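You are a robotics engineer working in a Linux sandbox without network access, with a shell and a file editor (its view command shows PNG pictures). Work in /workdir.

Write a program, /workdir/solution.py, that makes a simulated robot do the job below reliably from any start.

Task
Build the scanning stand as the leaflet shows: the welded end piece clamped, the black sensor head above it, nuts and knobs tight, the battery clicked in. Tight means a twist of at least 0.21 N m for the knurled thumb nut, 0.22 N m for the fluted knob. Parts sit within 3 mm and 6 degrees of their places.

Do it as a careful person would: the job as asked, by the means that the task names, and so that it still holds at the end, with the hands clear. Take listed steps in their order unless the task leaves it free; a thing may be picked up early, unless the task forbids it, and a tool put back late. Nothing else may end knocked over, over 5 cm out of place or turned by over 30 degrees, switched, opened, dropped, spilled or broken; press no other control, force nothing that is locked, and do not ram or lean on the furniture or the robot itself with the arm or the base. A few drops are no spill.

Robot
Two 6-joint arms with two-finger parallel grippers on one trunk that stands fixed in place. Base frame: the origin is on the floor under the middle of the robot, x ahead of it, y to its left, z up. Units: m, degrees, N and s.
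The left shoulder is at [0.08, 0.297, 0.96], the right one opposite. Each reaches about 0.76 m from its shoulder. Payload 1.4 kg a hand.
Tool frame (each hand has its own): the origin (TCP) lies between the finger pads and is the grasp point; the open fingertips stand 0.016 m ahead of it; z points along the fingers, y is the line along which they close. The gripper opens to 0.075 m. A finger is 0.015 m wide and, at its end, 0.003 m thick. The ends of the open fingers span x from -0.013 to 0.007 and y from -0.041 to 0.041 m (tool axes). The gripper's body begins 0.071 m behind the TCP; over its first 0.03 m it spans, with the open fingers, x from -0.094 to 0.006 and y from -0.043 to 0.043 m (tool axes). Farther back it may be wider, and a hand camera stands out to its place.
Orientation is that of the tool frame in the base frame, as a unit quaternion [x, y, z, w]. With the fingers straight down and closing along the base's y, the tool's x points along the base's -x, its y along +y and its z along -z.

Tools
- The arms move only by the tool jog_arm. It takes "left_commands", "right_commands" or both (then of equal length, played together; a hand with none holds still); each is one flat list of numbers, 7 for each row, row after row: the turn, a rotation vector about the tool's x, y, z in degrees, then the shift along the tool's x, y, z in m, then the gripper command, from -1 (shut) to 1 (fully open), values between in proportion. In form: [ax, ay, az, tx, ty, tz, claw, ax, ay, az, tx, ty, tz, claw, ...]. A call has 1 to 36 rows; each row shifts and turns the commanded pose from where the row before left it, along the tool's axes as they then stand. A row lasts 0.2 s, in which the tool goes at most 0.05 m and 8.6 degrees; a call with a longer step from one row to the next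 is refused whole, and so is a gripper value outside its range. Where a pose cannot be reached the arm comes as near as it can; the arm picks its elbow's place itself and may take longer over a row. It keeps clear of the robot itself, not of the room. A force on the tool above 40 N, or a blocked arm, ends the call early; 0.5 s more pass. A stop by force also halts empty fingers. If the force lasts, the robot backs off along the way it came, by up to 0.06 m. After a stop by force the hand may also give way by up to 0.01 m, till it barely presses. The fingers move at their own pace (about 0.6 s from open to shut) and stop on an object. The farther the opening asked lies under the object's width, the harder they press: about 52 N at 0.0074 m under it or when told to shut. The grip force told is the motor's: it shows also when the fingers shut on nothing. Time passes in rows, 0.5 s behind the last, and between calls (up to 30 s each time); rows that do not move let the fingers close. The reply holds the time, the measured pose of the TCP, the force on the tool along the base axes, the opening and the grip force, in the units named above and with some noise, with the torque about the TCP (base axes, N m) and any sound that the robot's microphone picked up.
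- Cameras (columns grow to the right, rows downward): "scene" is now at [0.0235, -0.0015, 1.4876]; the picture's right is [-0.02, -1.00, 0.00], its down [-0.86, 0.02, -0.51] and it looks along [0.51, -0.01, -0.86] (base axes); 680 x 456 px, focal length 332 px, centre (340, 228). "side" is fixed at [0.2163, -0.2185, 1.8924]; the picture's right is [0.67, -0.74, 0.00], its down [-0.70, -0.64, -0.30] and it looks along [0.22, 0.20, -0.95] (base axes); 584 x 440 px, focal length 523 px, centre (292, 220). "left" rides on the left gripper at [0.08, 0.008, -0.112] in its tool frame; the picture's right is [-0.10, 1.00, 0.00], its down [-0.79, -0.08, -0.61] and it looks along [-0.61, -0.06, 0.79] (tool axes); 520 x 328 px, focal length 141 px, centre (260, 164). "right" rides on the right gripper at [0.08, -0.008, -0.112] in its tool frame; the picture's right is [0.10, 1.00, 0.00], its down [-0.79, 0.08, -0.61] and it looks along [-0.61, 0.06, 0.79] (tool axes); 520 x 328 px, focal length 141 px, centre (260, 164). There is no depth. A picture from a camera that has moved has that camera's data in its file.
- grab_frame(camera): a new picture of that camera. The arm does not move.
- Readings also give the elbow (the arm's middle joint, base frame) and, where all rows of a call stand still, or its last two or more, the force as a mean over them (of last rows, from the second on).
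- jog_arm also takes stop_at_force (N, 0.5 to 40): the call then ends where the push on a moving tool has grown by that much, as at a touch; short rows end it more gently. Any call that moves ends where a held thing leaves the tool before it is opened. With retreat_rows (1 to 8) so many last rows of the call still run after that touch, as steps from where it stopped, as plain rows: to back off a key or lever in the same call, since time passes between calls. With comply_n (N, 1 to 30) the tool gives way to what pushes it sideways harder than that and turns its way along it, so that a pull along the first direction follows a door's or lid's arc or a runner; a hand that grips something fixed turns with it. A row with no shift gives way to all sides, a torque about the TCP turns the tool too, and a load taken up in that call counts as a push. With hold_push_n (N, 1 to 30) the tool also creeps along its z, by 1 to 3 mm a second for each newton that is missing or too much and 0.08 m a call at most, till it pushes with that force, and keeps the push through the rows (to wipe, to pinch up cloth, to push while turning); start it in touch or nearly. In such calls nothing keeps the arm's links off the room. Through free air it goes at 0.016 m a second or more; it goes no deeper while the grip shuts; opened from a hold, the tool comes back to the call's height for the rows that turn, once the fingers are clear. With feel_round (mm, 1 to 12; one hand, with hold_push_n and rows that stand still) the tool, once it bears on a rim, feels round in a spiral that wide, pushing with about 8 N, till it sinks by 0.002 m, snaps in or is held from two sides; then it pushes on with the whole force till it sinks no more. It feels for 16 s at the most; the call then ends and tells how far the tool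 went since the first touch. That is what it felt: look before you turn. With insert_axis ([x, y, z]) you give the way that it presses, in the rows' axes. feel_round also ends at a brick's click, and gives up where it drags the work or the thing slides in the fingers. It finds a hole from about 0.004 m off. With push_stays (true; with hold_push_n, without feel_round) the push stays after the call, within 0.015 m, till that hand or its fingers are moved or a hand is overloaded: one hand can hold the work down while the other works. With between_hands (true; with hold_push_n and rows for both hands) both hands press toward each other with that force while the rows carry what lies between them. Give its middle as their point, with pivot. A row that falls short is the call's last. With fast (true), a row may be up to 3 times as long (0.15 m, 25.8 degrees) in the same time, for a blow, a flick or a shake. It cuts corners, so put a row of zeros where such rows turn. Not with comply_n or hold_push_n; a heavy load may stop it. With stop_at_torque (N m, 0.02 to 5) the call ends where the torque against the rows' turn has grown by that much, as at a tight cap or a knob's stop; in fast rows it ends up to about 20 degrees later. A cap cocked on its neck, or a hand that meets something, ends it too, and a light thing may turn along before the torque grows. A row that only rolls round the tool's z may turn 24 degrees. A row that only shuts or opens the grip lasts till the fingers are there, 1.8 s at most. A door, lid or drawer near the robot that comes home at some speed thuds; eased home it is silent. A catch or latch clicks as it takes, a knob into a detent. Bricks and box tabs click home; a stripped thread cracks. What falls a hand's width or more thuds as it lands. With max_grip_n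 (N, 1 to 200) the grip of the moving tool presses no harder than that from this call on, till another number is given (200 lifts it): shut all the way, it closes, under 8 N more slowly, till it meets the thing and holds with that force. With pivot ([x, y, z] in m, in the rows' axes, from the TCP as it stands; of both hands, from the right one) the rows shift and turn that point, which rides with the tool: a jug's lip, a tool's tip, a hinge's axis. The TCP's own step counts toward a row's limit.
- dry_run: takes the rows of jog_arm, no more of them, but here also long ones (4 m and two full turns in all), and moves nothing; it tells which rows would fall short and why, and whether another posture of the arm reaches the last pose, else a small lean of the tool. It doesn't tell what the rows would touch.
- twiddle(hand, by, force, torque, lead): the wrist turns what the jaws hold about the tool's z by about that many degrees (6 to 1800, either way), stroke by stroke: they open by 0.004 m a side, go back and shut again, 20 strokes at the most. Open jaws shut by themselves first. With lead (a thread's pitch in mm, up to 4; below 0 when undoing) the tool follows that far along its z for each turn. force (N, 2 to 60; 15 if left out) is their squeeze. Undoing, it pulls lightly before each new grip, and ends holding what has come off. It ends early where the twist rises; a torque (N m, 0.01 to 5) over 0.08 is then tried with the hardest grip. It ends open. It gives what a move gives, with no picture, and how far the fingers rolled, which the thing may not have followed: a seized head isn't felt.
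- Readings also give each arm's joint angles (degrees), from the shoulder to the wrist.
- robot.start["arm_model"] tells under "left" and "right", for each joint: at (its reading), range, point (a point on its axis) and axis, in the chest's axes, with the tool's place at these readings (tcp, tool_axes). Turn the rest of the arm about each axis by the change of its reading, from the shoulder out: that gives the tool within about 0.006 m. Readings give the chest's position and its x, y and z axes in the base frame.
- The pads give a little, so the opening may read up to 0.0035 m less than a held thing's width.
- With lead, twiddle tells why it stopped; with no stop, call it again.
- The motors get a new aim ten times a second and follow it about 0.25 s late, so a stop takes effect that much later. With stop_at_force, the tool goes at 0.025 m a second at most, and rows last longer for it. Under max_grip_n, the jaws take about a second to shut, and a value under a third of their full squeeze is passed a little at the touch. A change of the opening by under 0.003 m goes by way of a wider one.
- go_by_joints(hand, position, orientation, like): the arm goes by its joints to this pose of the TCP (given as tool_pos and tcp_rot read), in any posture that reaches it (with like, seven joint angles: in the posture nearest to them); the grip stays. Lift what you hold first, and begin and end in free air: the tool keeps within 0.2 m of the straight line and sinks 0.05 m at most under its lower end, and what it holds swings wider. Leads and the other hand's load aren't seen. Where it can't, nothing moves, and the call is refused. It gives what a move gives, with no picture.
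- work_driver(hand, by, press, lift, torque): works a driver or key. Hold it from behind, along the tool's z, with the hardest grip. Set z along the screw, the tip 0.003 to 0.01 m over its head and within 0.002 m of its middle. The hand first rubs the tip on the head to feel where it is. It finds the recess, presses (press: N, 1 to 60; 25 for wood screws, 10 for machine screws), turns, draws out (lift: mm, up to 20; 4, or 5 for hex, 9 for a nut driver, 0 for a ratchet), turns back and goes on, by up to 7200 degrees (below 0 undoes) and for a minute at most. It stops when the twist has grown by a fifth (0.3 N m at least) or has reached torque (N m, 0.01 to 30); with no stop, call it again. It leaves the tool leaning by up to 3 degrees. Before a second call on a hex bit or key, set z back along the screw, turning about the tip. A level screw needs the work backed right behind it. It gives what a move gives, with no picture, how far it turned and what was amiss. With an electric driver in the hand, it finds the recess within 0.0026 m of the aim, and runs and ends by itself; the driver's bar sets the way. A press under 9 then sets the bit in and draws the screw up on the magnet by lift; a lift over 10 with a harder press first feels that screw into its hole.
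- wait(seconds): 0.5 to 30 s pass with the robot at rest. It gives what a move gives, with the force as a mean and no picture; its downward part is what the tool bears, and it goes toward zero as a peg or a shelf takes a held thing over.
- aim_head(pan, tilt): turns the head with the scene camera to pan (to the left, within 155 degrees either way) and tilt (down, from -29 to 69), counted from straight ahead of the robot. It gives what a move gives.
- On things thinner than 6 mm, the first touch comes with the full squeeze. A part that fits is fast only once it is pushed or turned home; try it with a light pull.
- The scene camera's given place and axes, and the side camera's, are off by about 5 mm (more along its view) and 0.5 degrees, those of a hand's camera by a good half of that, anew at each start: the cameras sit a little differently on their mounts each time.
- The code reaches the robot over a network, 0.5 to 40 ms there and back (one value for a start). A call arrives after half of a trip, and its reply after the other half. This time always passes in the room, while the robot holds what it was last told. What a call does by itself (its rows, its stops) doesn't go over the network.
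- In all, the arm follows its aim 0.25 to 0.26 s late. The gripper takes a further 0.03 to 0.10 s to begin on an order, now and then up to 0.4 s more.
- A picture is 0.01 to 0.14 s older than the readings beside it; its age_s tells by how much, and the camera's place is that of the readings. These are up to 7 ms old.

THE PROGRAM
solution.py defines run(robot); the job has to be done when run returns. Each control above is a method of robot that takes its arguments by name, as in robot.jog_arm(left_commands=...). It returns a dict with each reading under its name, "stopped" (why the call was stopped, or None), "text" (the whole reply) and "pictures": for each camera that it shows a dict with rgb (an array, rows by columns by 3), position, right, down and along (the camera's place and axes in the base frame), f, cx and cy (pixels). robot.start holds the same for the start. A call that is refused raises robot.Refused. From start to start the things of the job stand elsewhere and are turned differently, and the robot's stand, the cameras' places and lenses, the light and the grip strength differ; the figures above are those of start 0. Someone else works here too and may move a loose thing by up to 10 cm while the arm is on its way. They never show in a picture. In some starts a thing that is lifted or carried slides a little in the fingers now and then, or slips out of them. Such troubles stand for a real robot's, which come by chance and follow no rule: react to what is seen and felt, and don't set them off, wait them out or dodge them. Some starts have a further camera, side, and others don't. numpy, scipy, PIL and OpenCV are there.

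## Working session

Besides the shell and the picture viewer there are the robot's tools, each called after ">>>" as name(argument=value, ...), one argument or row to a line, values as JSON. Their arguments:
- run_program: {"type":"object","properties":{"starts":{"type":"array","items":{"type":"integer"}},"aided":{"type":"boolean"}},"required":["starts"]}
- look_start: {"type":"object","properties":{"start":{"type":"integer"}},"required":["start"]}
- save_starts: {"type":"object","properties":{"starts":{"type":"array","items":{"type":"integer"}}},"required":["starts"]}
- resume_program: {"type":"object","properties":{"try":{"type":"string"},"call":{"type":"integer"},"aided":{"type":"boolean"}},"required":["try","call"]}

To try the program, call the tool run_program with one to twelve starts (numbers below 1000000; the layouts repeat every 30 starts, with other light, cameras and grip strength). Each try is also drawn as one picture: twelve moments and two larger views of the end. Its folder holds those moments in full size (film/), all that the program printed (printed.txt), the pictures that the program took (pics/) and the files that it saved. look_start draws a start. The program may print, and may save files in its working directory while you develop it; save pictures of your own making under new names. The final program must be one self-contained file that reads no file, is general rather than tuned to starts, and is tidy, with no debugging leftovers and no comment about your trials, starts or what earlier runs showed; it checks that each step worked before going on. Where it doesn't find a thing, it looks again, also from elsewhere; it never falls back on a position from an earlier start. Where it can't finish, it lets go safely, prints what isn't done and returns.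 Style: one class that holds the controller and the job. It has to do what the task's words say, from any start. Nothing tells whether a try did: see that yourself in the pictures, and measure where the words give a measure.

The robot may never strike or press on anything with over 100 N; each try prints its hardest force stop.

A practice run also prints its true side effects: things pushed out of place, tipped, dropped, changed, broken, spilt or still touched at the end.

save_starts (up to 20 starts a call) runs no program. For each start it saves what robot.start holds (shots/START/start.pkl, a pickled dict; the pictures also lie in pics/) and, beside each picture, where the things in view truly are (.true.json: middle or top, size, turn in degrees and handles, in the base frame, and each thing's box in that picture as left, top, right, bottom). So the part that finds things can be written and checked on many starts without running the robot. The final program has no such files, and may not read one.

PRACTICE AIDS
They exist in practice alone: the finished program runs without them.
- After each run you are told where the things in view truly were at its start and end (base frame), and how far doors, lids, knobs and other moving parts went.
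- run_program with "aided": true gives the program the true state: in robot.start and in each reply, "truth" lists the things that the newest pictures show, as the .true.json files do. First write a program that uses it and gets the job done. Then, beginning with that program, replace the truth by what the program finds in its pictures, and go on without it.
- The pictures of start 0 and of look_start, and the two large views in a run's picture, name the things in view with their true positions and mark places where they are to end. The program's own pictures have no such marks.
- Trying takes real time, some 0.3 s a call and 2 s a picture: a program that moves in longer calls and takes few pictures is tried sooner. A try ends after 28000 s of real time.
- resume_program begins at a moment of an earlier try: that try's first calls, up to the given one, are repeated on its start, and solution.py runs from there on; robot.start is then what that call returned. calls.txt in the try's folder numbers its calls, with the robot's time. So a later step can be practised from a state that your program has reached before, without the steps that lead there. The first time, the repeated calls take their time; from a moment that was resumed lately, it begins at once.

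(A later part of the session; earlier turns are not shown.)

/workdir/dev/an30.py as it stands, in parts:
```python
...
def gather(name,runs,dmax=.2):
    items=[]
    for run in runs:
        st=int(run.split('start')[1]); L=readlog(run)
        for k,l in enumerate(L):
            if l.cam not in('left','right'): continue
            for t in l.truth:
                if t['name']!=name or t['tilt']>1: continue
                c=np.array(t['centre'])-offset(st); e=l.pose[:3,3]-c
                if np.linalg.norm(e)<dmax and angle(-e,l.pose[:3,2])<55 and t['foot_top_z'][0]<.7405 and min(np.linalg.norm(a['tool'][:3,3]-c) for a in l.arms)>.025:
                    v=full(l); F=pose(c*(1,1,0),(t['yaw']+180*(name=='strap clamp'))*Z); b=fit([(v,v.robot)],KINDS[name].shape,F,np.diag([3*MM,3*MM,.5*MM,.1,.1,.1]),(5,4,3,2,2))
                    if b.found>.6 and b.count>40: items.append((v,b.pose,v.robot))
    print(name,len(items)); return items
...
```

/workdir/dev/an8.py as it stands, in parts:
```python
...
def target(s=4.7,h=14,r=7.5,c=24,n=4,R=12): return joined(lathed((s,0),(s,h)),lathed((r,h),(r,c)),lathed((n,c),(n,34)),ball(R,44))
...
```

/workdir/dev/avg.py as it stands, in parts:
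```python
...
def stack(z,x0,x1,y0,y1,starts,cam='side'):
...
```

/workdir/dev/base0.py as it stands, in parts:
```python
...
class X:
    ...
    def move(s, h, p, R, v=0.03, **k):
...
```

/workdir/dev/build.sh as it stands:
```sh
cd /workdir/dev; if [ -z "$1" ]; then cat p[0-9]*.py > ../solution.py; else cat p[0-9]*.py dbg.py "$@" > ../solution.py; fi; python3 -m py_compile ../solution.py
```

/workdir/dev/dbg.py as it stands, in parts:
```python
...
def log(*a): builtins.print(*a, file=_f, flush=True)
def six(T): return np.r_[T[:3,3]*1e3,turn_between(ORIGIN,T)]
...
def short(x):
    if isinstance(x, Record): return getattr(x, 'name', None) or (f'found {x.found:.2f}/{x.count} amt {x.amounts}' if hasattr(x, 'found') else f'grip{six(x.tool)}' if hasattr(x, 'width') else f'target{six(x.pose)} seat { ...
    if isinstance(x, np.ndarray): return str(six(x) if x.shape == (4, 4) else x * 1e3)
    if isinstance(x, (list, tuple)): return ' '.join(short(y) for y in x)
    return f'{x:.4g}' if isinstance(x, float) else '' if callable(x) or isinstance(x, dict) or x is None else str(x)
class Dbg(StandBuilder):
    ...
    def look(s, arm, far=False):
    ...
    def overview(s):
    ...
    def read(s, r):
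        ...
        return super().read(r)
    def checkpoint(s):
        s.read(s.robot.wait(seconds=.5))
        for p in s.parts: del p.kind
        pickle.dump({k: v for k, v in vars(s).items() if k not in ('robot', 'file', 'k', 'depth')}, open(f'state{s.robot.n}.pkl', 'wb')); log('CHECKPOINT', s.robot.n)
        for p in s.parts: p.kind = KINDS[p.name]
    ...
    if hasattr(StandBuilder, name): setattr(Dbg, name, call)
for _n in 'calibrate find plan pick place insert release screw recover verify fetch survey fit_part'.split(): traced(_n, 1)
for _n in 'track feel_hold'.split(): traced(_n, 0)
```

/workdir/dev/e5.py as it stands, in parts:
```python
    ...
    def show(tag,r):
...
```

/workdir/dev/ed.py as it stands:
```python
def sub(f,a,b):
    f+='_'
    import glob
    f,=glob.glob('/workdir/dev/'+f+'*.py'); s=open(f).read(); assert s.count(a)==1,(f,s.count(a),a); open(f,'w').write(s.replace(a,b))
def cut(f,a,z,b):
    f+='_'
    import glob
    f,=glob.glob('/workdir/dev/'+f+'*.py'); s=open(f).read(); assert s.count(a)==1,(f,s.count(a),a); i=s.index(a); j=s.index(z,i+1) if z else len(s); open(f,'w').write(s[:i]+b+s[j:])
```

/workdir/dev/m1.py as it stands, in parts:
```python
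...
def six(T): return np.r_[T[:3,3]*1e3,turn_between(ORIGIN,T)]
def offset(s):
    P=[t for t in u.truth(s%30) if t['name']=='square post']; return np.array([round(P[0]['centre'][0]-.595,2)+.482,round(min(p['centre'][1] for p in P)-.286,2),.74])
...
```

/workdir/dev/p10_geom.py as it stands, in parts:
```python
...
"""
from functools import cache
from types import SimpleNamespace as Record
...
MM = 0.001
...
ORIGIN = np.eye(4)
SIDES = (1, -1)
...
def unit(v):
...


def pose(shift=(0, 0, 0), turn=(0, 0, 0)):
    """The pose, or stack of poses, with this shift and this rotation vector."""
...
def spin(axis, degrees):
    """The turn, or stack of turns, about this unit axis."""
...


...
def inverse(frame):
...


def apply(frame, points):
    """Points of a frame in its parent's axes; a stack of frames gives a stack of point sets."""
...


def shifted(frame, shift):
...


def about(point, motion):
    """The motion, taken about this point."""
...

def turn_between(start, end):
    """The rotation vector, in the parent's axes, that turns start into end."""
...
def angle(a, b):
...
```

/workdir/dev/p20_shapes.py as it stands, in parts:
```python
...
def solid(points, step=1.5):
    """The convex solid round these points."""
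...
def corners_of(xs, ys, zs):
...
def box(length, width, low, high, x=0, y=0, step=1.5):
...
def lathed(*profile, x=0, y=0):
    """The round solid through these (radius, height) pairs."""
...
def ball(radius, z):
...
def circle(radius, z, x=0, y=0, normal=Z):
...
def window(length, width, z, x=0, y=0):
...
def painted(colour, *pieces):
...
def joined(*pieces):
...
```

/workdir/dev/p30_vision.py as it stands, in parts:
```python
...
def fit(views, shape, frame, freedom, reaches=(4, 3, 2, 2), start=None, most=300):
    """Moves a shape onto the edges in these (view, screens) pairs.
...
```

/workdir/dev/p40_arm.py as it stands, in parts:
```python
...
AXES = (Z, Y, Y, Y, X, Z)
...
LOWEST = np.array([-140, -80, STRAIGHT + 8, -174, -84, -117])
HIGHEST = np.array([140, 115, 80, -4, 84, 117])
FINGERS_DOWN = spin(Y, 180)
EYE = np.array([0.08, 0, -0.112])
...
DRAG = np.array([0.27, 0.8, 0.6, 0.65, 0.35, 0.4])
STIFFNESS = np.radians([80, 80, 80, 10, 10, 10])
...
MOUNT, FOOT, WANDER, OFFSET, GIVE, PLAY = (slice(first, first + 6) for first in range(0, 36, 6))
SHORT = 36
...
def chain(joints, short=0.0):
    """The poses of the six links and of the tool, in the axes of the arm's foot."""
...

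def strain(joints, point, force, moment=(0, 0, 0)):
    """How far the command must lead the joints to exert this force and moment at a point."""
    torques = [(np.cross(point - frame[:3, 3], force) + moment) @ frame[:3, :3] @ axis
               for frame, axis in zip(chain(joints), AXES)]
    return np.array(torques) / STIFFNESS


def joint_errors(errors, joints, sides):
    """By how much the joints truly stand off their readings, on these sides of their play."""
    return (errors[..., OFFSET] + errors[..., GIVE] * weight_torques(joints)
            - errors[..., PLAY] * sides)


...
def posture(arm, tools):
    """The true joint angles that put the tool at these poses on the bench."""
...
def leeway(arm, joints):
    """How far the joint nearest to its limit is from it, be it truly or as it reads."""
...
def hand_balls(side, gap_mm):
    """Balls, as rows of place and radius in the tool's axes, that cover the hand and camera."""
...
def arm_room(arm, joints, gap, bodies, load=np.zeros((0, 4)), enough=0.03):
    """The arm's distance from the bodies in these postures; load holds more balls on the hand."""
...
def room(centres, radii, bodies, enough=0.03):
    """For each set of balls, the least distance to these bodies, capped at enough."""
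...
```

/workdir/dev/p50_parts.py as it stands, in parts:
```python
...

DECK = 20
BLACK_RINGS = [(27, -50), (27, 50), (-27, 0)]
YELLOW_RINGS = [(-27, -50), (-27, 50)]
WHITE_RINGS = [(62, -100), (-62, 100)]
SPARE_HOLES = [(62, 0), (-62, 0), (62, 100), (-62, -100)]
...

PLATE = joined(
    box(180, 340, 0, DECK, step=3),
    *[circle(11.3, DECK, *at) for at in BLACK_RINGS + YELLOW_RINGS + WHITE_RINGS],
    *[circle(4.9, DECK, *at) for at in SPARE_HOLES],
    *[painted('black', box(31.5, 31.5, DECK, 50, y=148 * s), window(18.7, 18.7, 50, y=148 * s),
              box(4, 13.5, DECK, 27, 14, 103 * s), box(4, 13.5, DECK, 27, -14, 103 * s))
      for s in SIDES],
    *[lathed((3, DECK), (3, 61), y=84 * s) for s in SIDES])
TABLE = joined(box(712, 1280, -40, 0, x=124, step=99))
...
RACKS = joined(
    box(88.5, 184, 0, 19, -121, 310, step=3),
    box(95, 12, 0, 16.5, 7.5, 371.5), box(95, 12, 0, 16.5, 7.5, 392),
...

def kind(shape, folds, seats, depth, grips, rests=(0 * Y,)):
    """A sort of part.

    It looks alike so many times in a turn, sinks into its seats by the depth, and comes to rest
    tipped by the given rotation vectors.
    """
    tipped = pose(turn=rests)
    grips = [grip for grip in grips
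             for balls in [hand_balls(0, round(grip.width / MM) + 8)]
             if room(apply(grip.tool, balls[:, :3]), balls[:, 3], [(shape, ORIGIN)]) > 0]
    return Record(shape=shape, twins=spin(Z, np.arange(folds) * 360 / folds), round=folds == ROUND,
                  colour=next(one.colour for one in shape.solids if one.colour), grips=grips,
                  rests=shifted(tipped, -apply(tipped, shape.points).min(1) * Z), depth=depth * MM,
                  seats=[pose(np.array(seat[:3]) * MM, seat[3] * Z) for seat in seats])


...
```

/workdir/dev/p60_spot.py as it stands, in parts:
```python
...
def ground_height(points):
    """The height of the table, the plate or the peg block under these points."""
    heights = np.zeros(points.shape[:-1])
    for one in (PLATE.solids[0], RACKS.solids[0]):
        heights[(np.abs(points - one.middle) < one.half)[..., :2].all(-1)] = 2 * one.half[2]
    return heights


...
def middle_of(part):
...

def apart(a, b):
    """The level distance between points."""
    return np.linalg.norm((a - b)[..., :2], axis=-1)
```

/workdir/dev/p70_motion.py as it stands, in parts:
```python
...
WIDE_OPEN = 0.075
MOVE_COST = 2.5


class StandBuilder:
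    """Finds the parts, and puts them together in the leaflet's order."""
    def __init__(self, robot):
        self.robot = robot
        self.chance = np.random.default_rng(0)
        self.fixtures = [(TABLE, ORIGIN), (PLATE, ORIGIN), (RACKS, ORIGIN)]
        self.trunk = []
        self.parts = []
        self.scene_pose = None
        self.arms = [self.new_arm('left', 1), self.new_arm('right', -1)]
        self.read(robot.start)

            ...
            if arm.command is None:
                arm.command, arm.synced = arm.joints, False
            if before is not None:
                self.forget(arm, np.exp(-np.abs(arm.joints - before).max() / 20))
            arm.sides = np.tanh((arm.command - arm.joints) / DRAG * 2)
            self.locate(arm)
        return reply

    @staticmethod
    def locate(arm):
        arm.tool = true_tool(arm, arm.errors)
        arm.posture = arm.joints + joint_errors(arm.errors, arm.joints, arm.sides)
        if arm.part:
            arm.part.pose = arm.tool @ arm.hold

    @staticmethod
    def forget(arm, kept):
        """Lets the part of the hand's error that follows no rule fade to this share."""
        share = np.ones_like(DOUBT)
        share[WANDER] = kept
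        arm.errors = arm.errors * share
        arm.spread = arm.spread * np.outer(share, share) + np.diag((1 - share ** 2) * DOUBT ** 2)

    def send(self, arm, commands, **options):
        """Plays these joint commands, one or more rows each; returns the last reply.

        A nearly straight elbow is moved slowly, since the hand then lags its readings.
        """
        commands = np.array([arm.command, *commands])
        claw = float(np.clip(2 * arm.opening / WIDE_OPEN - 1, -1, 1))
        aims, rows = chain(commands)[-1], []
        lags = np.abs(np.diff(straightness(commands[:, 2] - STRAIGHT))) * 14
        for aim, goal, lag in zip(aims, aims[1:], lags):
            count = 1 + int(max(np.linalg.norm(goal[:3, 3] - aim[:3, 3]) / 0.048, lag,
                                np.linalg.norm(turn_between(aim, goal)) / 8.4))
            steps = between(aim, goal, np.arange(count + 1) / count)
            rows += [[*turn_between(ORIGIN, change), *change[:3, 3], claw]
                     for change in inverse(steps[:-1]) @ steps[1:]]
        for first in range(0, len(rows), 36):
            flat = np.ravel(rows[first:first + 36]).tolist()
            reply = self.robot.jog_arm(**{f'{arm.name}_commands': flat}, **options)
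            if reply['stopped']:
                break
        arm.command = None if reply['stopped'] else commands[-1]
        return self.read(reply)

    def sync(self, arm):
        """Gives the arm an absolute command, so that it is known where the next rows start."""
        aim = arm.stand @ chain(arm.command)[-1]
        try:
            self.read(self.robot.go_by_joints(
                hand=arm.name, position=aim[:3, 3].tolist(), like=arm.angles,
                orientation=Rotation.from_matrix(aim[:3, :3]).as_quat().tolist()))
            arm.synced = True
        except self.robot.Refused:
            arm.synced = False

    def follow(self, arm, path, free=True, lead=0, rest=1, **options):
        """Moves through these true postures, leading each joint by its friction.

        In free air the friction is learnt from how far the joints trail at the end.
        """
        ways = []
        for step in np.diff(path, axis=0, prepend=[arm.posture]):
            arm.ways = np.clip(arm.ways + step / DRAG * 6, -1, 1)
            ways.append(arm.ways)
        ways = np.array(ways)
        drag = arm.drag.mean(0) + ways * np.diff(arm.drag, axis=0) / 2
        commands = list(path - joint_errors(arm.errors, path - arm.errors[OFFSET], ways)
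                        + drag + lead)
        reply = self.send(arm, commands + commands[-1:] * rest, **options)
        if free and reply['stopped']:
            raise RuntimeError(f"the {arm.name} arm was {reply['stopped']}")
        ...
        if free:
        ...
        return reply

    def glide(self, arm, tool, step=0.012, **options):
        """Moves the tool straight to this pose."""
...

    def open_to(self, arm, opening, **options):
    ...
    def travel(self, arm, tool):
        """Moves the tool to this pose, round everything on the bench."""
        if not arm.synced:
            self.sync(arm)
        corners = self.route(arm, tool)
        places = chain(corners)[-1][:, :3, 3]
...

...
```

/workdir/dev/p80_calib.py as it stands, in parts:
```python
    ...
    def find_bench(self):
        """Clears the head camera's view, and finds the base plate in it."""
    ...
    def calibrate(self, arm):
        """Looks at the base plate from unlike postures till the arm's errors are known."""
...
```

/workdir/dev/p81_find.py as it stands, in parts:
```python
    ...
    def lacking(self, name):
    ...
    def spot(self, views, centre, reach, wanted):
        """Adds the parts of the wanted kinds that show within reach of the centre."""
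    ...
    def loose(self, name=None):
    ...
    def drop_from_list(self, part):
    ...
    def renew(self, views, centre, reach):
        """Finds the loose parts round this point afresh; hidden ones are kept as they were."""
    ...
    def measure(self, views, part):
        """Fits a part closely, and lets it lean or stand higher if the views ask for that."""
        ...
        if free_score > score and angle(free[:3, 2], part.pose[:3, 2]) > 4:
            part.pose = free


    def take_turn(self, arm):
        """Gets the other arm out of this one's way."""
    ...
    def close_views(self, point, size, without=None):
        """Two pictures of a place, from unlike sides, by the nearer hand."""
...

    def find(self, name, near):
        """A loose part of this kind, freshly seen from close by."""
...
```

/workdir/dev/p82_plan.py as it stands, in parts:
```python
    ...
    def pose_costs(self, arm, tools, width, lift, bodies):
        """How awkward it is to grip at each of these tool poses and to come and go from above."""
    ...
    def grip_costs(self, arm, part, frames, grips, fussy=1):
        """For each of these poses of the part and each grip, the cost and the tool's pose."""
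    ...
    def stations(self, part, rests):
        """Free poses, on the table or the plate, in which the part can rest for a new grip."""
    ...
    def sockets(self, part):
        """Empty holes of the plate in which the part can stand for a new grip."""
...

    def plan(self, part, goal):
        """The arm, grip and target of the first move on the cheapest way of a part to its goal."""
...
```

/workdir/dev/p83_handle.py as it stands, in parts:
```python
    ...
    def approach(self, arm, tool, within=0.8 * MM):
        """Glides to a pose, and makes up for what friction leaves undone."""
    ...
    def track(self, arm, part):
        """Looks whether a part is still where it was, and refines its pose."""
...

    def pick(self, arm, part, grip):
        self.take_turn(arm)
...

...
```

View /workdir/v/a.png

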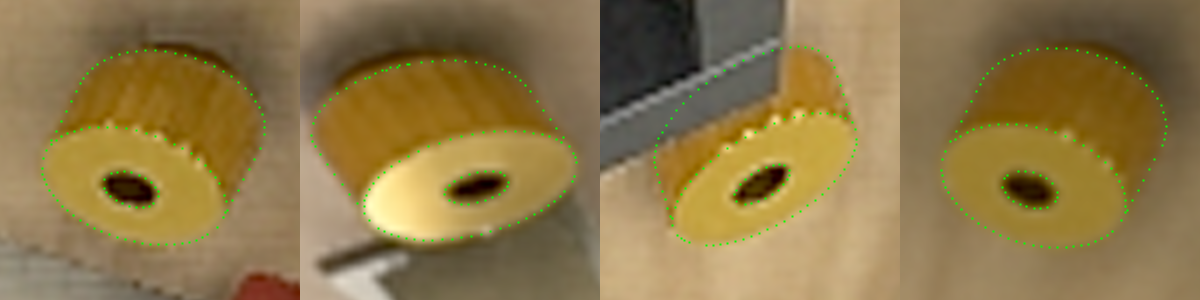

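```bash
cd /workdir/dev
python3 - <<'E'
from ed import *
sub('p50','DECK = 20','DECK = 22')
cut('p50','PLATE = joined(','TABLE = ','''PLATE = joined(
    box(180, 340, 0.5, DECK, step=3),
    *[circle(11.45, DECK, *at) for at in BLACK_RINGS + YELLOW_RINGS + WHITE_RINGS],
    *[circle(5.1, DECK, *at) for at in YELLOW_RINGS + WHITE_RINGS + SPARE_HOLES],
    *[painted('black', box(31.2, 31.2, DECK, 52, y=148 * s), window(18.5, 18.5, 52, y=148 * s),
              *[box(3.8, 13.3, DECK, 29.5, x, 103 * s) for x in (13.8, -13.8)]) for s in SIDES],
    *[lathed((3.8, DECK), (3.8, 64), y=84 * s) for s in SIDES])
''')
sub('p50','box(31.5, 31.5, DECK, 50, y=148 * s),\n                                         box(32, 13.5, DECK, 27,','box(31.5, 31.5, DECK, 52, y=148 * s),\n                                         box(32, 13.5, DECK, 29.5,')
sub('p50','box(88.5, 184, 0, 19,','box(88.5, 184, 0, 20,')
sub('p60','= 2 * one.half[2]','= one.corners[:, 2].max()')
cut('p50','def kind(',None,'''def entry(depth, lean=0, tip=(0, 0, 0), ways=range(0, 360, 30)):
    """How a part enters its seat: its tip meets the mouth at this depth above its end place.

    It is stroked over the mouth along one of the ways, leaning so that its low edge catches:
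    forward for a peg, backward for a hole.
    """
    return Record(depth=depth * MM, lean=lean, tip=np.array(tip) * MM,
                  ways=spin(Z, np.array(ways))[:, :3, 0])


def kind(shape, folds, weight, seats, entry, grips, rests=(0 * Y,)):
    """A sort of part.

    It looks alike so many times in a turn, and comes to rest tipped by the given rotation vectors.
    """
    tipped = pose(turn=rests)
    grips = [grip for grip in grips
             for balls in [hand_balls(0, round(grip.width / MM) + 8)]
             if room(apply(grip.tool, balls[:, :3]), balls[:, 3], [(shape, ORIGIN)]) > 0]
    return Record(shape=shape, twins=spin(Z, np.arange(folds) * 360 / folds), round=folds == ROUND,
                  colour=next(one.colour for one in shape.solids if one.colour), grips=grips,
                  rests=shifted(tipped, -apply(tipped, shape.points).min(1) * Z), weight=weight,
                  seats=[pose(np.array(seat[:3]) * MM, seat[3] * Z) for seat in seats],
                  **vars(entry))


ROUND = 24
STEM = lathed((4.8, 0), (4.8, 14))
BOTH_WAYS, ACROSS, DIAGONALS = (0, 180), (90, 270), (45, 135, 225, 315)
ALL_ROUND = range(-171, 181, 9)
PEGS = ('rest button', 'locating pin', 'reference target')

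# The parts in the leaflet's order.
KINDS = {
    'rest button': kind(
        joined(STEM, painted('black', lathed((9.85, 14.2), (9.85, 27.8)))),
        ROUND, 0, [(*at, 8, 0) for at in BLACK_RINGS], entry(14, 9),
        grips(24, 20, bite=7) + grips(22, 20, bite=5, cost=0.3, tilts=ALL_ROUND),
        (0 * Y, 90 * Y, 70 * Y, 180 * Y)),
    'locating pin': kind(
        painted('brass', STEM, lathed((7.9, 14.2), (7.9, 27.6)),
                lathed((3.9, 27.6), (3.9, 34), (1.8, 41))),
        ROUND, 0, [(*at, 8, 0) for at in YELLOW_RINGS], entry(14, 9),
        grips(24, 16, bite=7) + grips(22, 16, bite=5, cost=0.3, tilts=ALL_ROUND),
        (0 * Y, 90 * Y)),
    'welded end piece': kind(
        painted('olive', box(130, 80, 0, 2.8), box(60, 40, 2.8, 43), window(56, 36, 43),
                circle(4.3, 2.8, 50, -27), circle(4.3, 2.8, -50, -27)),
        1, 0, [(0, 0, 36, -90)], entry(13, tip=(0, -27, 0)),
        grips(28, 40, BOTH_WAYS, bite=12) + grips(28, 60, ACROSS, bite=12, cost=0.5)),
    'strap clamp': kind(
        painted('red', box(10, 22, 0, 16.8, x=-22), circle(4.5, 27, -3),
                solid(np.r_[corners_of((-27, 16), (-11, 11), (16.8, 27)),
                            corners_of((27,), (-8.9, 8.9), (16.8, 22.5))])),
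        1, 0, [(0, -81, DECK, 90), (0, 81, DECK, -90)], entry(25, -8, (-3, 0, 17)),
        grips(22, 22, BOTH_WAYS, (-8,)) + grips(25, 22, BOTH_WAYS, (-8,), bite=6, cost=0.3),
        (21 * Y, 0 * Y, 90 * X, -90 * X, 180 * X)),
    'knurled thumb nut': kind(
        painted('brass', lathed((10.5, 0), (10.5, 5.3)), lathed((13.7, 5.3), (13.7, 16)),
                circle(4.15, 16)),
        ROUND, 0, [(0, -84, 49, 0), (0, 84, 49, 0)], entry(15, -8),
        grips(11, 27) + grips(11, 27, bite=5, cost=0.3), (0 * Y, 90 * Y)),
    'reference target': kind(
        joined(STEM, lathed((4.2, 26), (4.2, 34)),
               painted('white', lathed((7.8, 14.3), (7.8, 26)), ball(12, 44))),
        ROUND, 0, [(*at, 8, 0) for at in WHITE_RINGS], entry(14, 9),
        grips(44, 24, tilts=range(-135, 136, 9)), (0 * Y, 81 * Y, 48 * Y)),
    'square post': kind(
        joined(painted('steel', box(18, 18, 0, 152)), lathed((3.8, 152), (3.8, 173))),
        4, 0, [(0, -148, DECK, 0), (0, 148, DECK, 0)], entry(30, 5, ways=DIAGONALS),
        grips(135, 18, bite=16) + grips(100, 18, bite=16), (0 * Y, 90 * Y)),
    'sensor bridge': kind(
        painted('blue', box(324, 56, 0, 10, step=3), circle(18, 10),
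                *[joined(box(5, 40, 10, 16, 43 * s), circle(4.4, 10, 148 * s)) for s in SIDES]),
        2, 0, [(0, 0, 174, 90)], entry(21, -8, ways=ACROSS),
        grips(5, 56, bite=12) + grips(8, 56, bite=5, cost=1)
        + grips(5, 56, xs=(-25, 25), bite=12, cost=3), (0 * X, 20 * X)),
    'fluted knob': kind(
        painted('black', lathed((8, 0), (8, 7)), lathed((17, 7), (17, 18), (11, 20.5), (3, 22))),
        ROUND, 0, [(0, -148, 184, 0), (0, 148, 184, 0)], entry(11, -8),
        grips(13, 34, bite=9) + grips(13, 34, bite=5, cost=0.3), (0 * Y, 38 * Y, 180 * Y)),
    'black sensor head': kind(
        joined(lathed((15.5, 0), (15.5, 15.5)), box(80, 50, 15.5, 21),
               painted('black', box(79, 49, 21, 73), box(50, 38, 73, 81), window(44, 32, 81))),
        2, 0, [(0, 0, 168.5, 90)], entry(15.5),
        grips(55, 50, bite=14) + grips(62, 50, xs=(-20, 20), bite=14, cost=2)
        + grips(82, 50, (90,), bite=4, cost=4)),
    'battery': kind(
        painted('orange', box(42, 30, 0, 28)),
        2, 0, [(0, 0, 241.5, 90)], entry(8, 4, ways=DIAGONALS),
        grips(21, 30) + grips(21, 42, (90,))),
}


''')
cut('p40','def strain(','def joint_errors','''def strain(joints, point, force):
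    """How far the command must lead the joints to exert a force at this point of the tool."""
    *frames, tool = chain(joints)
    torques = [np.sum(np.cross(apply(tool, point) - frame[..., :3, 3], force)
                      * (frame[..., :3, :3] @ axis), -1) for frame, axis in zip(frames, AXES)]
    return np.stack(torques, -1) / STIFFNESS


''')
sub('p70',"""        commands = np.array([arm.command, *commands])
""","""        commands = np.array([arm.command, *np.clip(commands, LOWEST - RESERVE, HIGHEST + RESERVE)])
""")
sub('p40',"FINGERS_DOWN =","RESERVE = np.array([2, 2, 6, 1.8, 3, 0.8])\nFINGERS_DOWN =")
sub('p70',"""        arm.command = None if reply['stopped'] else commands[-1]
        return self.read(reply)
""","""        arm.command = None if reply['stopped'] else commands[-1]
        self.read(reply)
        if arm.part and arm.gap < arm.grip.width - 0.007:
            part, arm.part = arm.part, None
            self.drop_from_list(part)
            self.lost_at = middle_of(part)
            raise RuntimeError(f'the {part.name} slipped out of the fingers')
        return reply
""")
cut('p70',"    def follow(","    def glide(",'''    @staticmethod
    def leads(arm, postures, ways):
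        """How far the command must lead the readings, for friction and for what the hand holds."""
        lead = arm.drag.mean(0) + ways * (arm.drag[1] - arm.drag[0]) / 2
        if arm.part:
            kind = arm.part.kind
            lead = lead + strain(postures, apply(arm.hold, kind.shape.middle), kind.weight * Z)
        return lead

    def follow(self, arm, path, free=True, **options):
        """Moves through these true postures.

        In free air the friction is learnt from how far the joints trail at the end.
        """
        if leeway(arm, path[-1]) < min(leeway(arm, arm.posture), -4):
            raise RuntimeError(f'the {arm.name} arm does not reach so far')
        ways = []
        for step in np.diff(path, axis=0, prepend=[arm.posture]):
            arm.ways = np.clip(arm.ways + step / DRAG * 6, -1, 1)
            ways.append(arm.ways)
        readings = path - joint_errors(arm.errors, path - arm.errors[OFFSET], np.array(ways))
        commands = readings + self.leads(arm, path, np.array(ways))
        reply = self.send(arm, [*commands, commands[-1]], **options)
        if free and reply['stopped']:
            raise RuntimeError(f"the {arm.name} arm was {reply['stopped']}")
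        if free and np.linalg.norm((chain(readings[-1])[-1] - chain(arm.joints)[-1])[:3, 3]) > 0.03:
            arm.command, arm.synced = arm.joints, False
            raise RuntimeError(f'the {arm.name} arm fell short of its way')
        if free:
            weights = np.clip([-arm.ways, arm.ways], 0, 1)
            arm.drag = np.clip(arm.drag + 0.5 * weights * (readings[-1] - arm.joints),
                               [-2.5 * DRAG, -0.3 * DRAG], [0.3 * DRAG, 2.5 * DRAG])
        return reply

    def bear(self, arm, frame, force, rows=2):
        """Commands the held part to this pose, and so far beyond it as to exert this force."""
        tool = frame @ inverse(arm.hold)
        aim, lower = posture(arm, np.array([tool, shifted(tool, -2 * MM * Z)]))
        arm.ways = np.clip((lower - aim) / DRAG * 6, -1, 1)
        command = (aim - joint_errors(arm.errors, arm.joints, arm.ways)
                   + self.leads(arm, aim, arm.ways)
                   + strain(aim, apply(arm.hold, arm.part.kind.tip), force))
        return self.send(arm, np.linspace(arm.command, command, rows + 1)[1:])

''')
sub('p70',"        self.scene_pose = None\n","        self.scene_pose = None\n        self.lost_at = np.zeros(3)\n")
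sub('p70',"""        if not arm.synced:
            self.sync(arm)
        corners""","""        self.sync(arm)
        corners""")
sub('p70',"""        commands = np.array([arm.command, *np.clip""","""        if not arm.synced:
            self.sync(arm)
        commands = np.array([arm.command, *np.clip""")
cut('p82',"    def plan(",None,'''    def move(self, arm, part, grip, target):
        """The move of a part to a target with this grip, with the part's pose at both ends."""
        start, end = (self.grip_costs(arm, part, [frame], [grip], fussy)[1][0, 0]
                      @ inverse(grip.tool) for frame, fussy in ((part.pose, 0.5), (target.pose, 1)))
        return Record(arm=arm, grip=grip, start=start, end=end, depth=target.depth,
                      seat=target.seat)

    def plan(self, part, goal):
        """The first move on the cheapest way of a part to its goal, if there is a way."""
        kind, targets = part.kind, [Record(pose=part.pose, cost=0), goal]
        costs = np.array([[self.grip_costs(arm, part, [one.pose], kind.grips, fussy)[0][0]
                           for arm in self.arms] for one, fussy in zip(targets, (0.5, 1))])
        standing = part.name in PEGS or part.name == 'square post'
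        for stage, enough in enumerate((2 * MOVE_COST + 0.5, 4 * MOVE_COST, np.inf)):
            sums = costs[:, None] + costs
            moves = sums.min((2, 3)) + MOVE_COST + [one.cost for one in targets]
            total, then = dijkstra(moves.T, indices=1, return_predecessors=True)
            if total[0] < enough:
                arm, grip = np.unravel_index(sums[0, then[0]].argmin(), costs.shape[1:])
                return self.move(self.arms[arm], part, kind.grips[grip], targets[then[0]])
            more = (self.stations(part, kind.rests[1:]) if stage else self.sockets(part)
                    if standing else self.stations(part, kind.rests[:1]))
            if more and stage < 2:
                targets += more
                costs = np.r_[costs, np.stack([
                    self.grip_costs(arm, part, [one.pose for one in more], kind.grips)[0]
                    for arm in self.arms], 1)]
        return None

''')
cut('p81',"    def find(",None,'''    def survey(self, name):
        """Looks for a missing part with the head, and then place by place with the hands."""
        self.spot([self.overview()], 0.1 * X, 0.64, [name])
        places = corners_of((-0.15, 0, 0.16), np.linspace(-0.5, 0.5, 7), (0.02,))
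        for place in places[np.argsort(apart(places, self.lost_at))]:
            if self.loose(name):
                return
            with suppress(RuntimeError):
                self.renew(self.close_views(place, 0.07), place, 0.1)

    def find(self, name, near):
        """A loose part of this kind, freshly seen from close by."""
        for _ in range(6):
            if not self.loose(name):
                self.survey(name)
            if not self.loose(name):
                break
            part = min(self.loose(name), key=lambda one: apart(middle_of(one), near))
            middle = middle_of(part)
            views = self.close_views(middle + 0.01 * Z, part.kind.shape.radius, part)
            self.renew(views, middle, 0.06)
            for part in self.loose(name):
                if apart(middle_of(part), middle) < 0.03:
                    self.measure(views, part)
                    return part
            self.lost_at = middle
        raise LookupError(f'no {name} is to be found')

''')
sub('p10',"from functools","from contextlib import suppress\nfrom functools")
sub('p81',"            part.pose = free\n\n\n","            part.pose = free\n\n")
cut('p83',"    def pick(",None,'''    def pick(self, part, move):
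        arm, grip, part.pose = move.arm, move.grip, move.start
        self.take_turn(arm)
        tool, bodies = part.pose @ grip.tool, self.bodies(arm, part)
        top = apply(part.pose, part.kind.shape.points)[:, 2].max()
        hover = max(top + 0.022 - tool[2, 3], 0.025)
        way = posture(arm, np.array([shifted(tool, up * Z) for up in (0, hover / 2, hover)]))
        arm.opening = max((min(grip.width + more * MM, WIDE_OPEN) for more in (24, 17, 10)),
                          key=lambda gap: arm_room(arm, way, gap, bodies, enough=0.005).min() // MM)
        self.travel(arm, shifted(tool, hover * Z))
        for up in (0.008, 0):
            self.track(arm, part)
            self.approach(arm, shifted(part.pose @ grip.tool, up * Z), 1.5 * MM + up)
        self.open_to(arm, 0, max_grip_n=200)
        if abs(arm.gap - grip.width + MM) > 0.005:
            raise RuntimeError(f'the fingers missed the {part.name}')
        hold = inverse(arm.tool) @ part.pose
        point, across = apply(hold, grip.point), hold[:3, :3] @ grip.tool[:3, 1]
        centring = pose(-point[1] * Y, unit(np.cross(across, Y)) * angle(across, Y))
        arm.part, arm.hold, arm.grip = part, about(point, centring) @ hold, grip
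        self.glide(arm, shifted(arm.tool, (part.kind.depth + 0.01) * Z), step=0.008)

    def check_hold(self, arm, slack=1.0):
        """Looks how the part sits in the fingers; its distance from the camera does not show."""
        part, view = arm.part, self.look(arm)
        axes, freedom = arm.tool[:3, :3], np.zeros((6, 5))
        turns = axes * (0.6, 2.0, 0.01 if part.kind.round else 0.5)
        lever = middle_of(part) - apply(part.pose, arm.grip.point)
        freedom[:3, 0] = unit(np.cross(axes[:, 1], middle_of(part) - view.pose[:3, 3])) * 1.5 * MM
        freedom[:3, 1] = axes[:, 1] * 0.5 * MM
        freedom[:, 2:] = np.r_[np.cross(np.radians(turns.T), lever).T, turns]
        best = fit([(view, view.robot + self.bodies(arm)[1:])], part.kind.shape, part.pose,
                   freedom * slack, (5, 4, 3, 2, 2, 2))
        arm.hold = inverse(arm.tool) @ best.pose
        self.locate(arm)
        return best

    def carry(self, arm, frame, height, **options):
        """Glides the held part to this height over a pose."""
        self.glide(arm, shifted(frame, height * Z) @ inverse(arm.hold), step=0.004, **options)

    def place(self, move):
        arm, part = move.arm, move.arm.part
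        self.check_hold(arm)
        self.travel(arm, shifted(move.end, (move.depth + 0.012) * Z) @ inverse(arm.hold))
        self.check_hold(arm)
        if move.depth:
            self.insert(arm, move.end)
        else:
            self.carry(arm, move.end, 0.005)
            self.carry(arm, move.end, 0, free=False)
            self.bear(arm, shifted(move.end, offset(part, move.end)), -1.5 * Z)
        self.release(arm)
        part.pose, part.seat = move.end, move.seat

    def release(self, arm):
        part = arm.part
        self.bear(arm, part.pose, 0 * Z)
        arm.part = None
        self.open_to(arm, arm.gap + 0.012)
        top = apply(part.pose, part.kind.shape.points)[:, 2].max()
        self.glide(arm, shifted(arm.tool, np.clip(top + 0.022 - arm.tool[2, 3], 0.02, 0.04) * Z))

    def put_down(self, arm):
        """Sets the held part down at the handiest free place."""
        part = arm.part
        targets = self.sockets(part) or self.stations(part, part.kind.rests[:1])
        costs = self.grip_costs(arm, part, [one.pose for one in targets], [arm.grip])[0]
        self.place(self.move(arm, part, arm.grip, targets[np.argmin(costs)]))

''')
sub('p60',"def apart(","""def offset(part, frame):
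    \"\"\"How far the part's tip is from where it would be at this pose.\"\"\"
    return apply(part.pose, part.kind.tip) - apply(frame, part.kind.tip)


def apart(""")
open('p84_insert.py','w').write('''    # ------------------------------------------------------- inserting

    def leaning(self, arm, mouth):
        """A way to stroke the held part over the mouth, and its leaning pose there."""
        kind = arm.part.kind
        ways = kind.ways @ mouth[:3, :3].T
        frames = about(apply(mouth, kind.tip), pose(turn=np.cross(Z, ways) * kind.lean)) @ mouth
        costs = self.pose_costs(arm, frames @ inverse(arm.hold), arm.grip.width - 0.008, 0.01,
                                self.bodies(arm)).clip(None, 9)
        costs -= 0.01 * leeway(arm, posture(arm, frames @ inverse(arm.hold)))
        lever = np.linalg.norm(arm.grip.point - kind.tip)
        costs += np.abs(ways @ arm.tool[:3, 0]) * lever / 0.05
        best = np.argmin(costs + self.chance.uniform(0, 0.7, len(ways)) * (costs < 8))
        return ways[best], frames[best]

    def hook(self, arm, mouth):
        """Strokes the leaning part over the mouth till it catches; False if it slides past."""
        part = arm.part
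        way, frame = self.leaning(arm, mouth)
        start = shifted(frame, -RUN_UP * way)
        self.carry(arm, start, 0.009)
        self.carry(arm, start, 0.005, free=False)
        self.check_hold(arm, 0.5)
        self.carry(arm, start, 0, free=False)
        for pull in np.arange(0, 4.6, 0.5):
            off = offset(part, frame)
            if off[2] < -0.004:
                break
            if off @ way > 0.004 + pull * MM:
                return False
            ahead = unit((max(off @ way, 0) + 0.005) * way - off * (1, 1, 0))
            self.bear(arm, shifted(frame, off), pull * ahead - PUSH * Z)
        return True

    def sink(self, arm, goal, strokes=10):
        """Presses the held part down upright, and works it to and fro wherever it sticks."""
        part, before, stuck = arm.part, np.inf, 0
        while stuck < strokes:
            off = offset(part, goal)
            if off[2] < 0:
                return
            stuck = stuck + 1 if off[2] > before - MM else 0
            before, pull = min(before, off[2]), min(0.7 * stuck, 3)
            way = unit((self.chance.normal(0, 0.5 * MM, 3) - off) * (1, 1, 0))
            twist = about(apply(goal, part.kind.tip), spin(Z, pull * self.chance.uniform(-1, 1)))
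            self.bear(arm, shifted(twist @ goal, off), pull * way - (PUSH + 1) * Z, 3)

    def insert(self, arm, goal):
        """Works the held part into its seat, and looks whether it is down."""
        part = arm.part
        for attempt in range(10):
            aside = self.chance.normal(0, min(0.5 * attempt, 1.2) * MM, 3) * (1, 1, 0)
            mouth = shifted(goal, aside + part.kind.depth * Z)
            if not part.kind.lean:
                self.carry(arm, mouth, 0.005)
                self.check_hold(arm, 0.5)
                self.carry(arm, mouth, 0, free=False)
            if not part.kind.lean or self.hook(arm, mouth):
                self.sink(arm, goal)
            self.bear(arm, shifted(goal, offset(part, goal)), -PUSH * Z, 3)
            self.check_hold(arm, 0.5)
            off = offset(part, goal)
            sight = unit(middle_of(part) - apply(arm.tool, EYE))
            if off[2] - sight[2] * (off[:2] @ sight[:2]) / (sight[:2] @ sight[:2] + 0.3) < 0.0025:
                self.bear(arm, shifted(goal, off), -8 * Z, 3)
                return
            over = off[2] - part.kind.depth
            if abs(over) < 0.005:
                arm.hold = inverse(arm.tool) @ shifted(part.pose, -0.7 * over * sight / sight[2])
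            self.glide(arm, shifted(arm.tool, (0.01 - min(over, 0)) * Z), step=0.004, free=False)
            self.sync(arm)
        raise RuntimeError(f'the {part.name} does not go into its seat')

''')
sub('p70',"MOVE_COST = 2.5\n","MOVE_COST = 2.5\nPUSH = 2.5\nRUN_UP = 0.003\n")
s=open('dbg.py').read()
s=s.replace("fit_part'.split()","fit_part hook sink put_down'.split()").replace("'track feel_hold'","'track check_hold'")
s=s.replace("f'grip{six(x.tool)}' if","f'{x.arm.name} grip{six(x.grip.tool)} -> {six(x.end)} seat {x.seat} q{posture(x.arm,x.end@x.grip.tool)}' if hasattr(x,'end') else f'grip{six(x.tool)}' if")
s=s.replace("    def checkpoint(s):","""    def bear(s, arm, frame, force, rows=2):
        r = super().bear(arm, frame, force, rows); g = getattr(s, 'goal', None)
        if g is not None: log('  ' * s.depth + 'b', force, '>', np.r_[offset(arm.part, g) * 1e3, turn_between(g, arm.part.pose)], f'{arm.force[2]:.1f}')
        return r
    def place(s, move):
        s.goal = move.end; a = move.arm
        log('  ' * s.depth + f'place n{s.robot.n} t{s.robot.t:.0f} gap {a.gap*1e3:.1f} force', a.force, 'hold err', six(a.hold @ a.grip.tool)); super().place(move)
    def check_hold(s, arm, slack=1.):
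        b = super().check_hold(arm, slack); g = getattr(s, 'goal', ORIGIN)
        log('  ' * s.depth + 'hold', short(b), '>', np.r_[offset(arm.part, g) * 1e3, turn_between(g, arm.part.pose)], f'{arm.force[2]:.1f}'); return b
    def checkpoint(s):""").replace("'track check_hold'","'track'").replace("pick place insert","pick insert")
open('dbg.py','w').write(s)
s=open('m1.py').read().replace('def offset(s)','def bench(s)').replace('offset(s)','bench(s)'); open('m1.py','w').write(s)
E
sed -i 's/offset(st)/bench(st)/g; s/offset(s)/bench(s)/g' an2[689].py an3*.py
cat > e8.py <<'E'
def job(s,names):
    for name in names:
        for i,F in enumerate(KINDS[name].seats):
            if any(p.name==name and p.seat==i for p in s.parts): continue
            s.checkpoint(); goal=Record(pose=F,depth=KINDS[name].depth,seat=i,cost=0); near=F[:3,3]
            for k in range(4):
                part=s.find(name,near); m=s.plan(part,goal); s.pick(part,m); s.place(m); near=part.pose[:3,3]
                if m.seat is not None: break
    s.checkpoint()
def run(robot):
    s=Dbg(robot); s.find_bench(); s.spot([s.overview()],.1*X,.64,KINDS); log('lack',[n for n in KINDS if s.lacking(n)])
    for a in s.arms: s.calibrate(a); log(a.errors[OFFSET],a.errors[SHORT])
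    try: job(s,list(KINDS)[:4])
    except Exception: log(traceback.format_exc())
E
sh build.sh e8.py; cat fake.py | head -50
```

```text
# crude offline stand-in: follows commands exactly, returns stored pictures (smoke tests only)
import sys,os,pickle,numpy as np,u
from scipy.spatial.transform import Rotation
os.makedirs('/tmp/f',exist_ok=True); os.chdir('/tmp/f'); sys.path.insert(0,'/workdir'); import solution as S
class Fake:
    Refused=ValueError
    def __init__(s):
        s.start=u.load(3); s.L=pickle.load(open('/workdir/runs/006_start3/log.pkl','rb')); s.gap=dict(left=.075,right=.075)
        s.T={h:S.pose(s.start[h+'_tool_pos'],Rotation.from_quat(s.start[h+'_tcp_rot']).as_rotvec(degrees=True)) for h in('left','right')}
    def reply(s):
        r=dict(s.start)
        for h,k in(('left',1),('right',-1)):
            q=S.joints_for(S.pose((-.06,-.3*k,-.96))@s.T[h]); r[h+'_joint angles']=np.insert(q*(-k,1,1,1,k,k)+(0,0,90,90,90,0),2,0).tolist(); r[h+'_tool_pos']=s.T[h][:3,3].tolist(); r[h+'_finger_gap']=s.gap[h]
        return r
    def jog_arm(s,**k):
        for h in s.T:
            for r in np.reshape(k.get(h+'_commands',[]),(-1,7)): s.T[h]=s.T[h]@S.pose(r[3:6],r[:3]); s.gap[h]=.075*(r[6]+1)/2
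        return s.reply()
    def go_by_joints(s,hand,position,orientation,like=None): s.T[hand]=S.pose(position,Rotation.from_quat(orientation).as_rotvec(degrees=True)); return s.reply()
    def aim_head(s,**k): return s.reply()
    def grab_frame(s,camera): return dict(pictures={camera:s.L[0]['pic'] if camera=='scene' else s.start['pictures'][camera]},truth=s.L[0]['truth'])
_l=S.StandBuilder.learn
S.StandBuilder.learn=lambda self,arm,view,screens,shape,cf,far=False:_l(self,arm,view,screens,shape,cf,False) or True
S.run(Fake())
```

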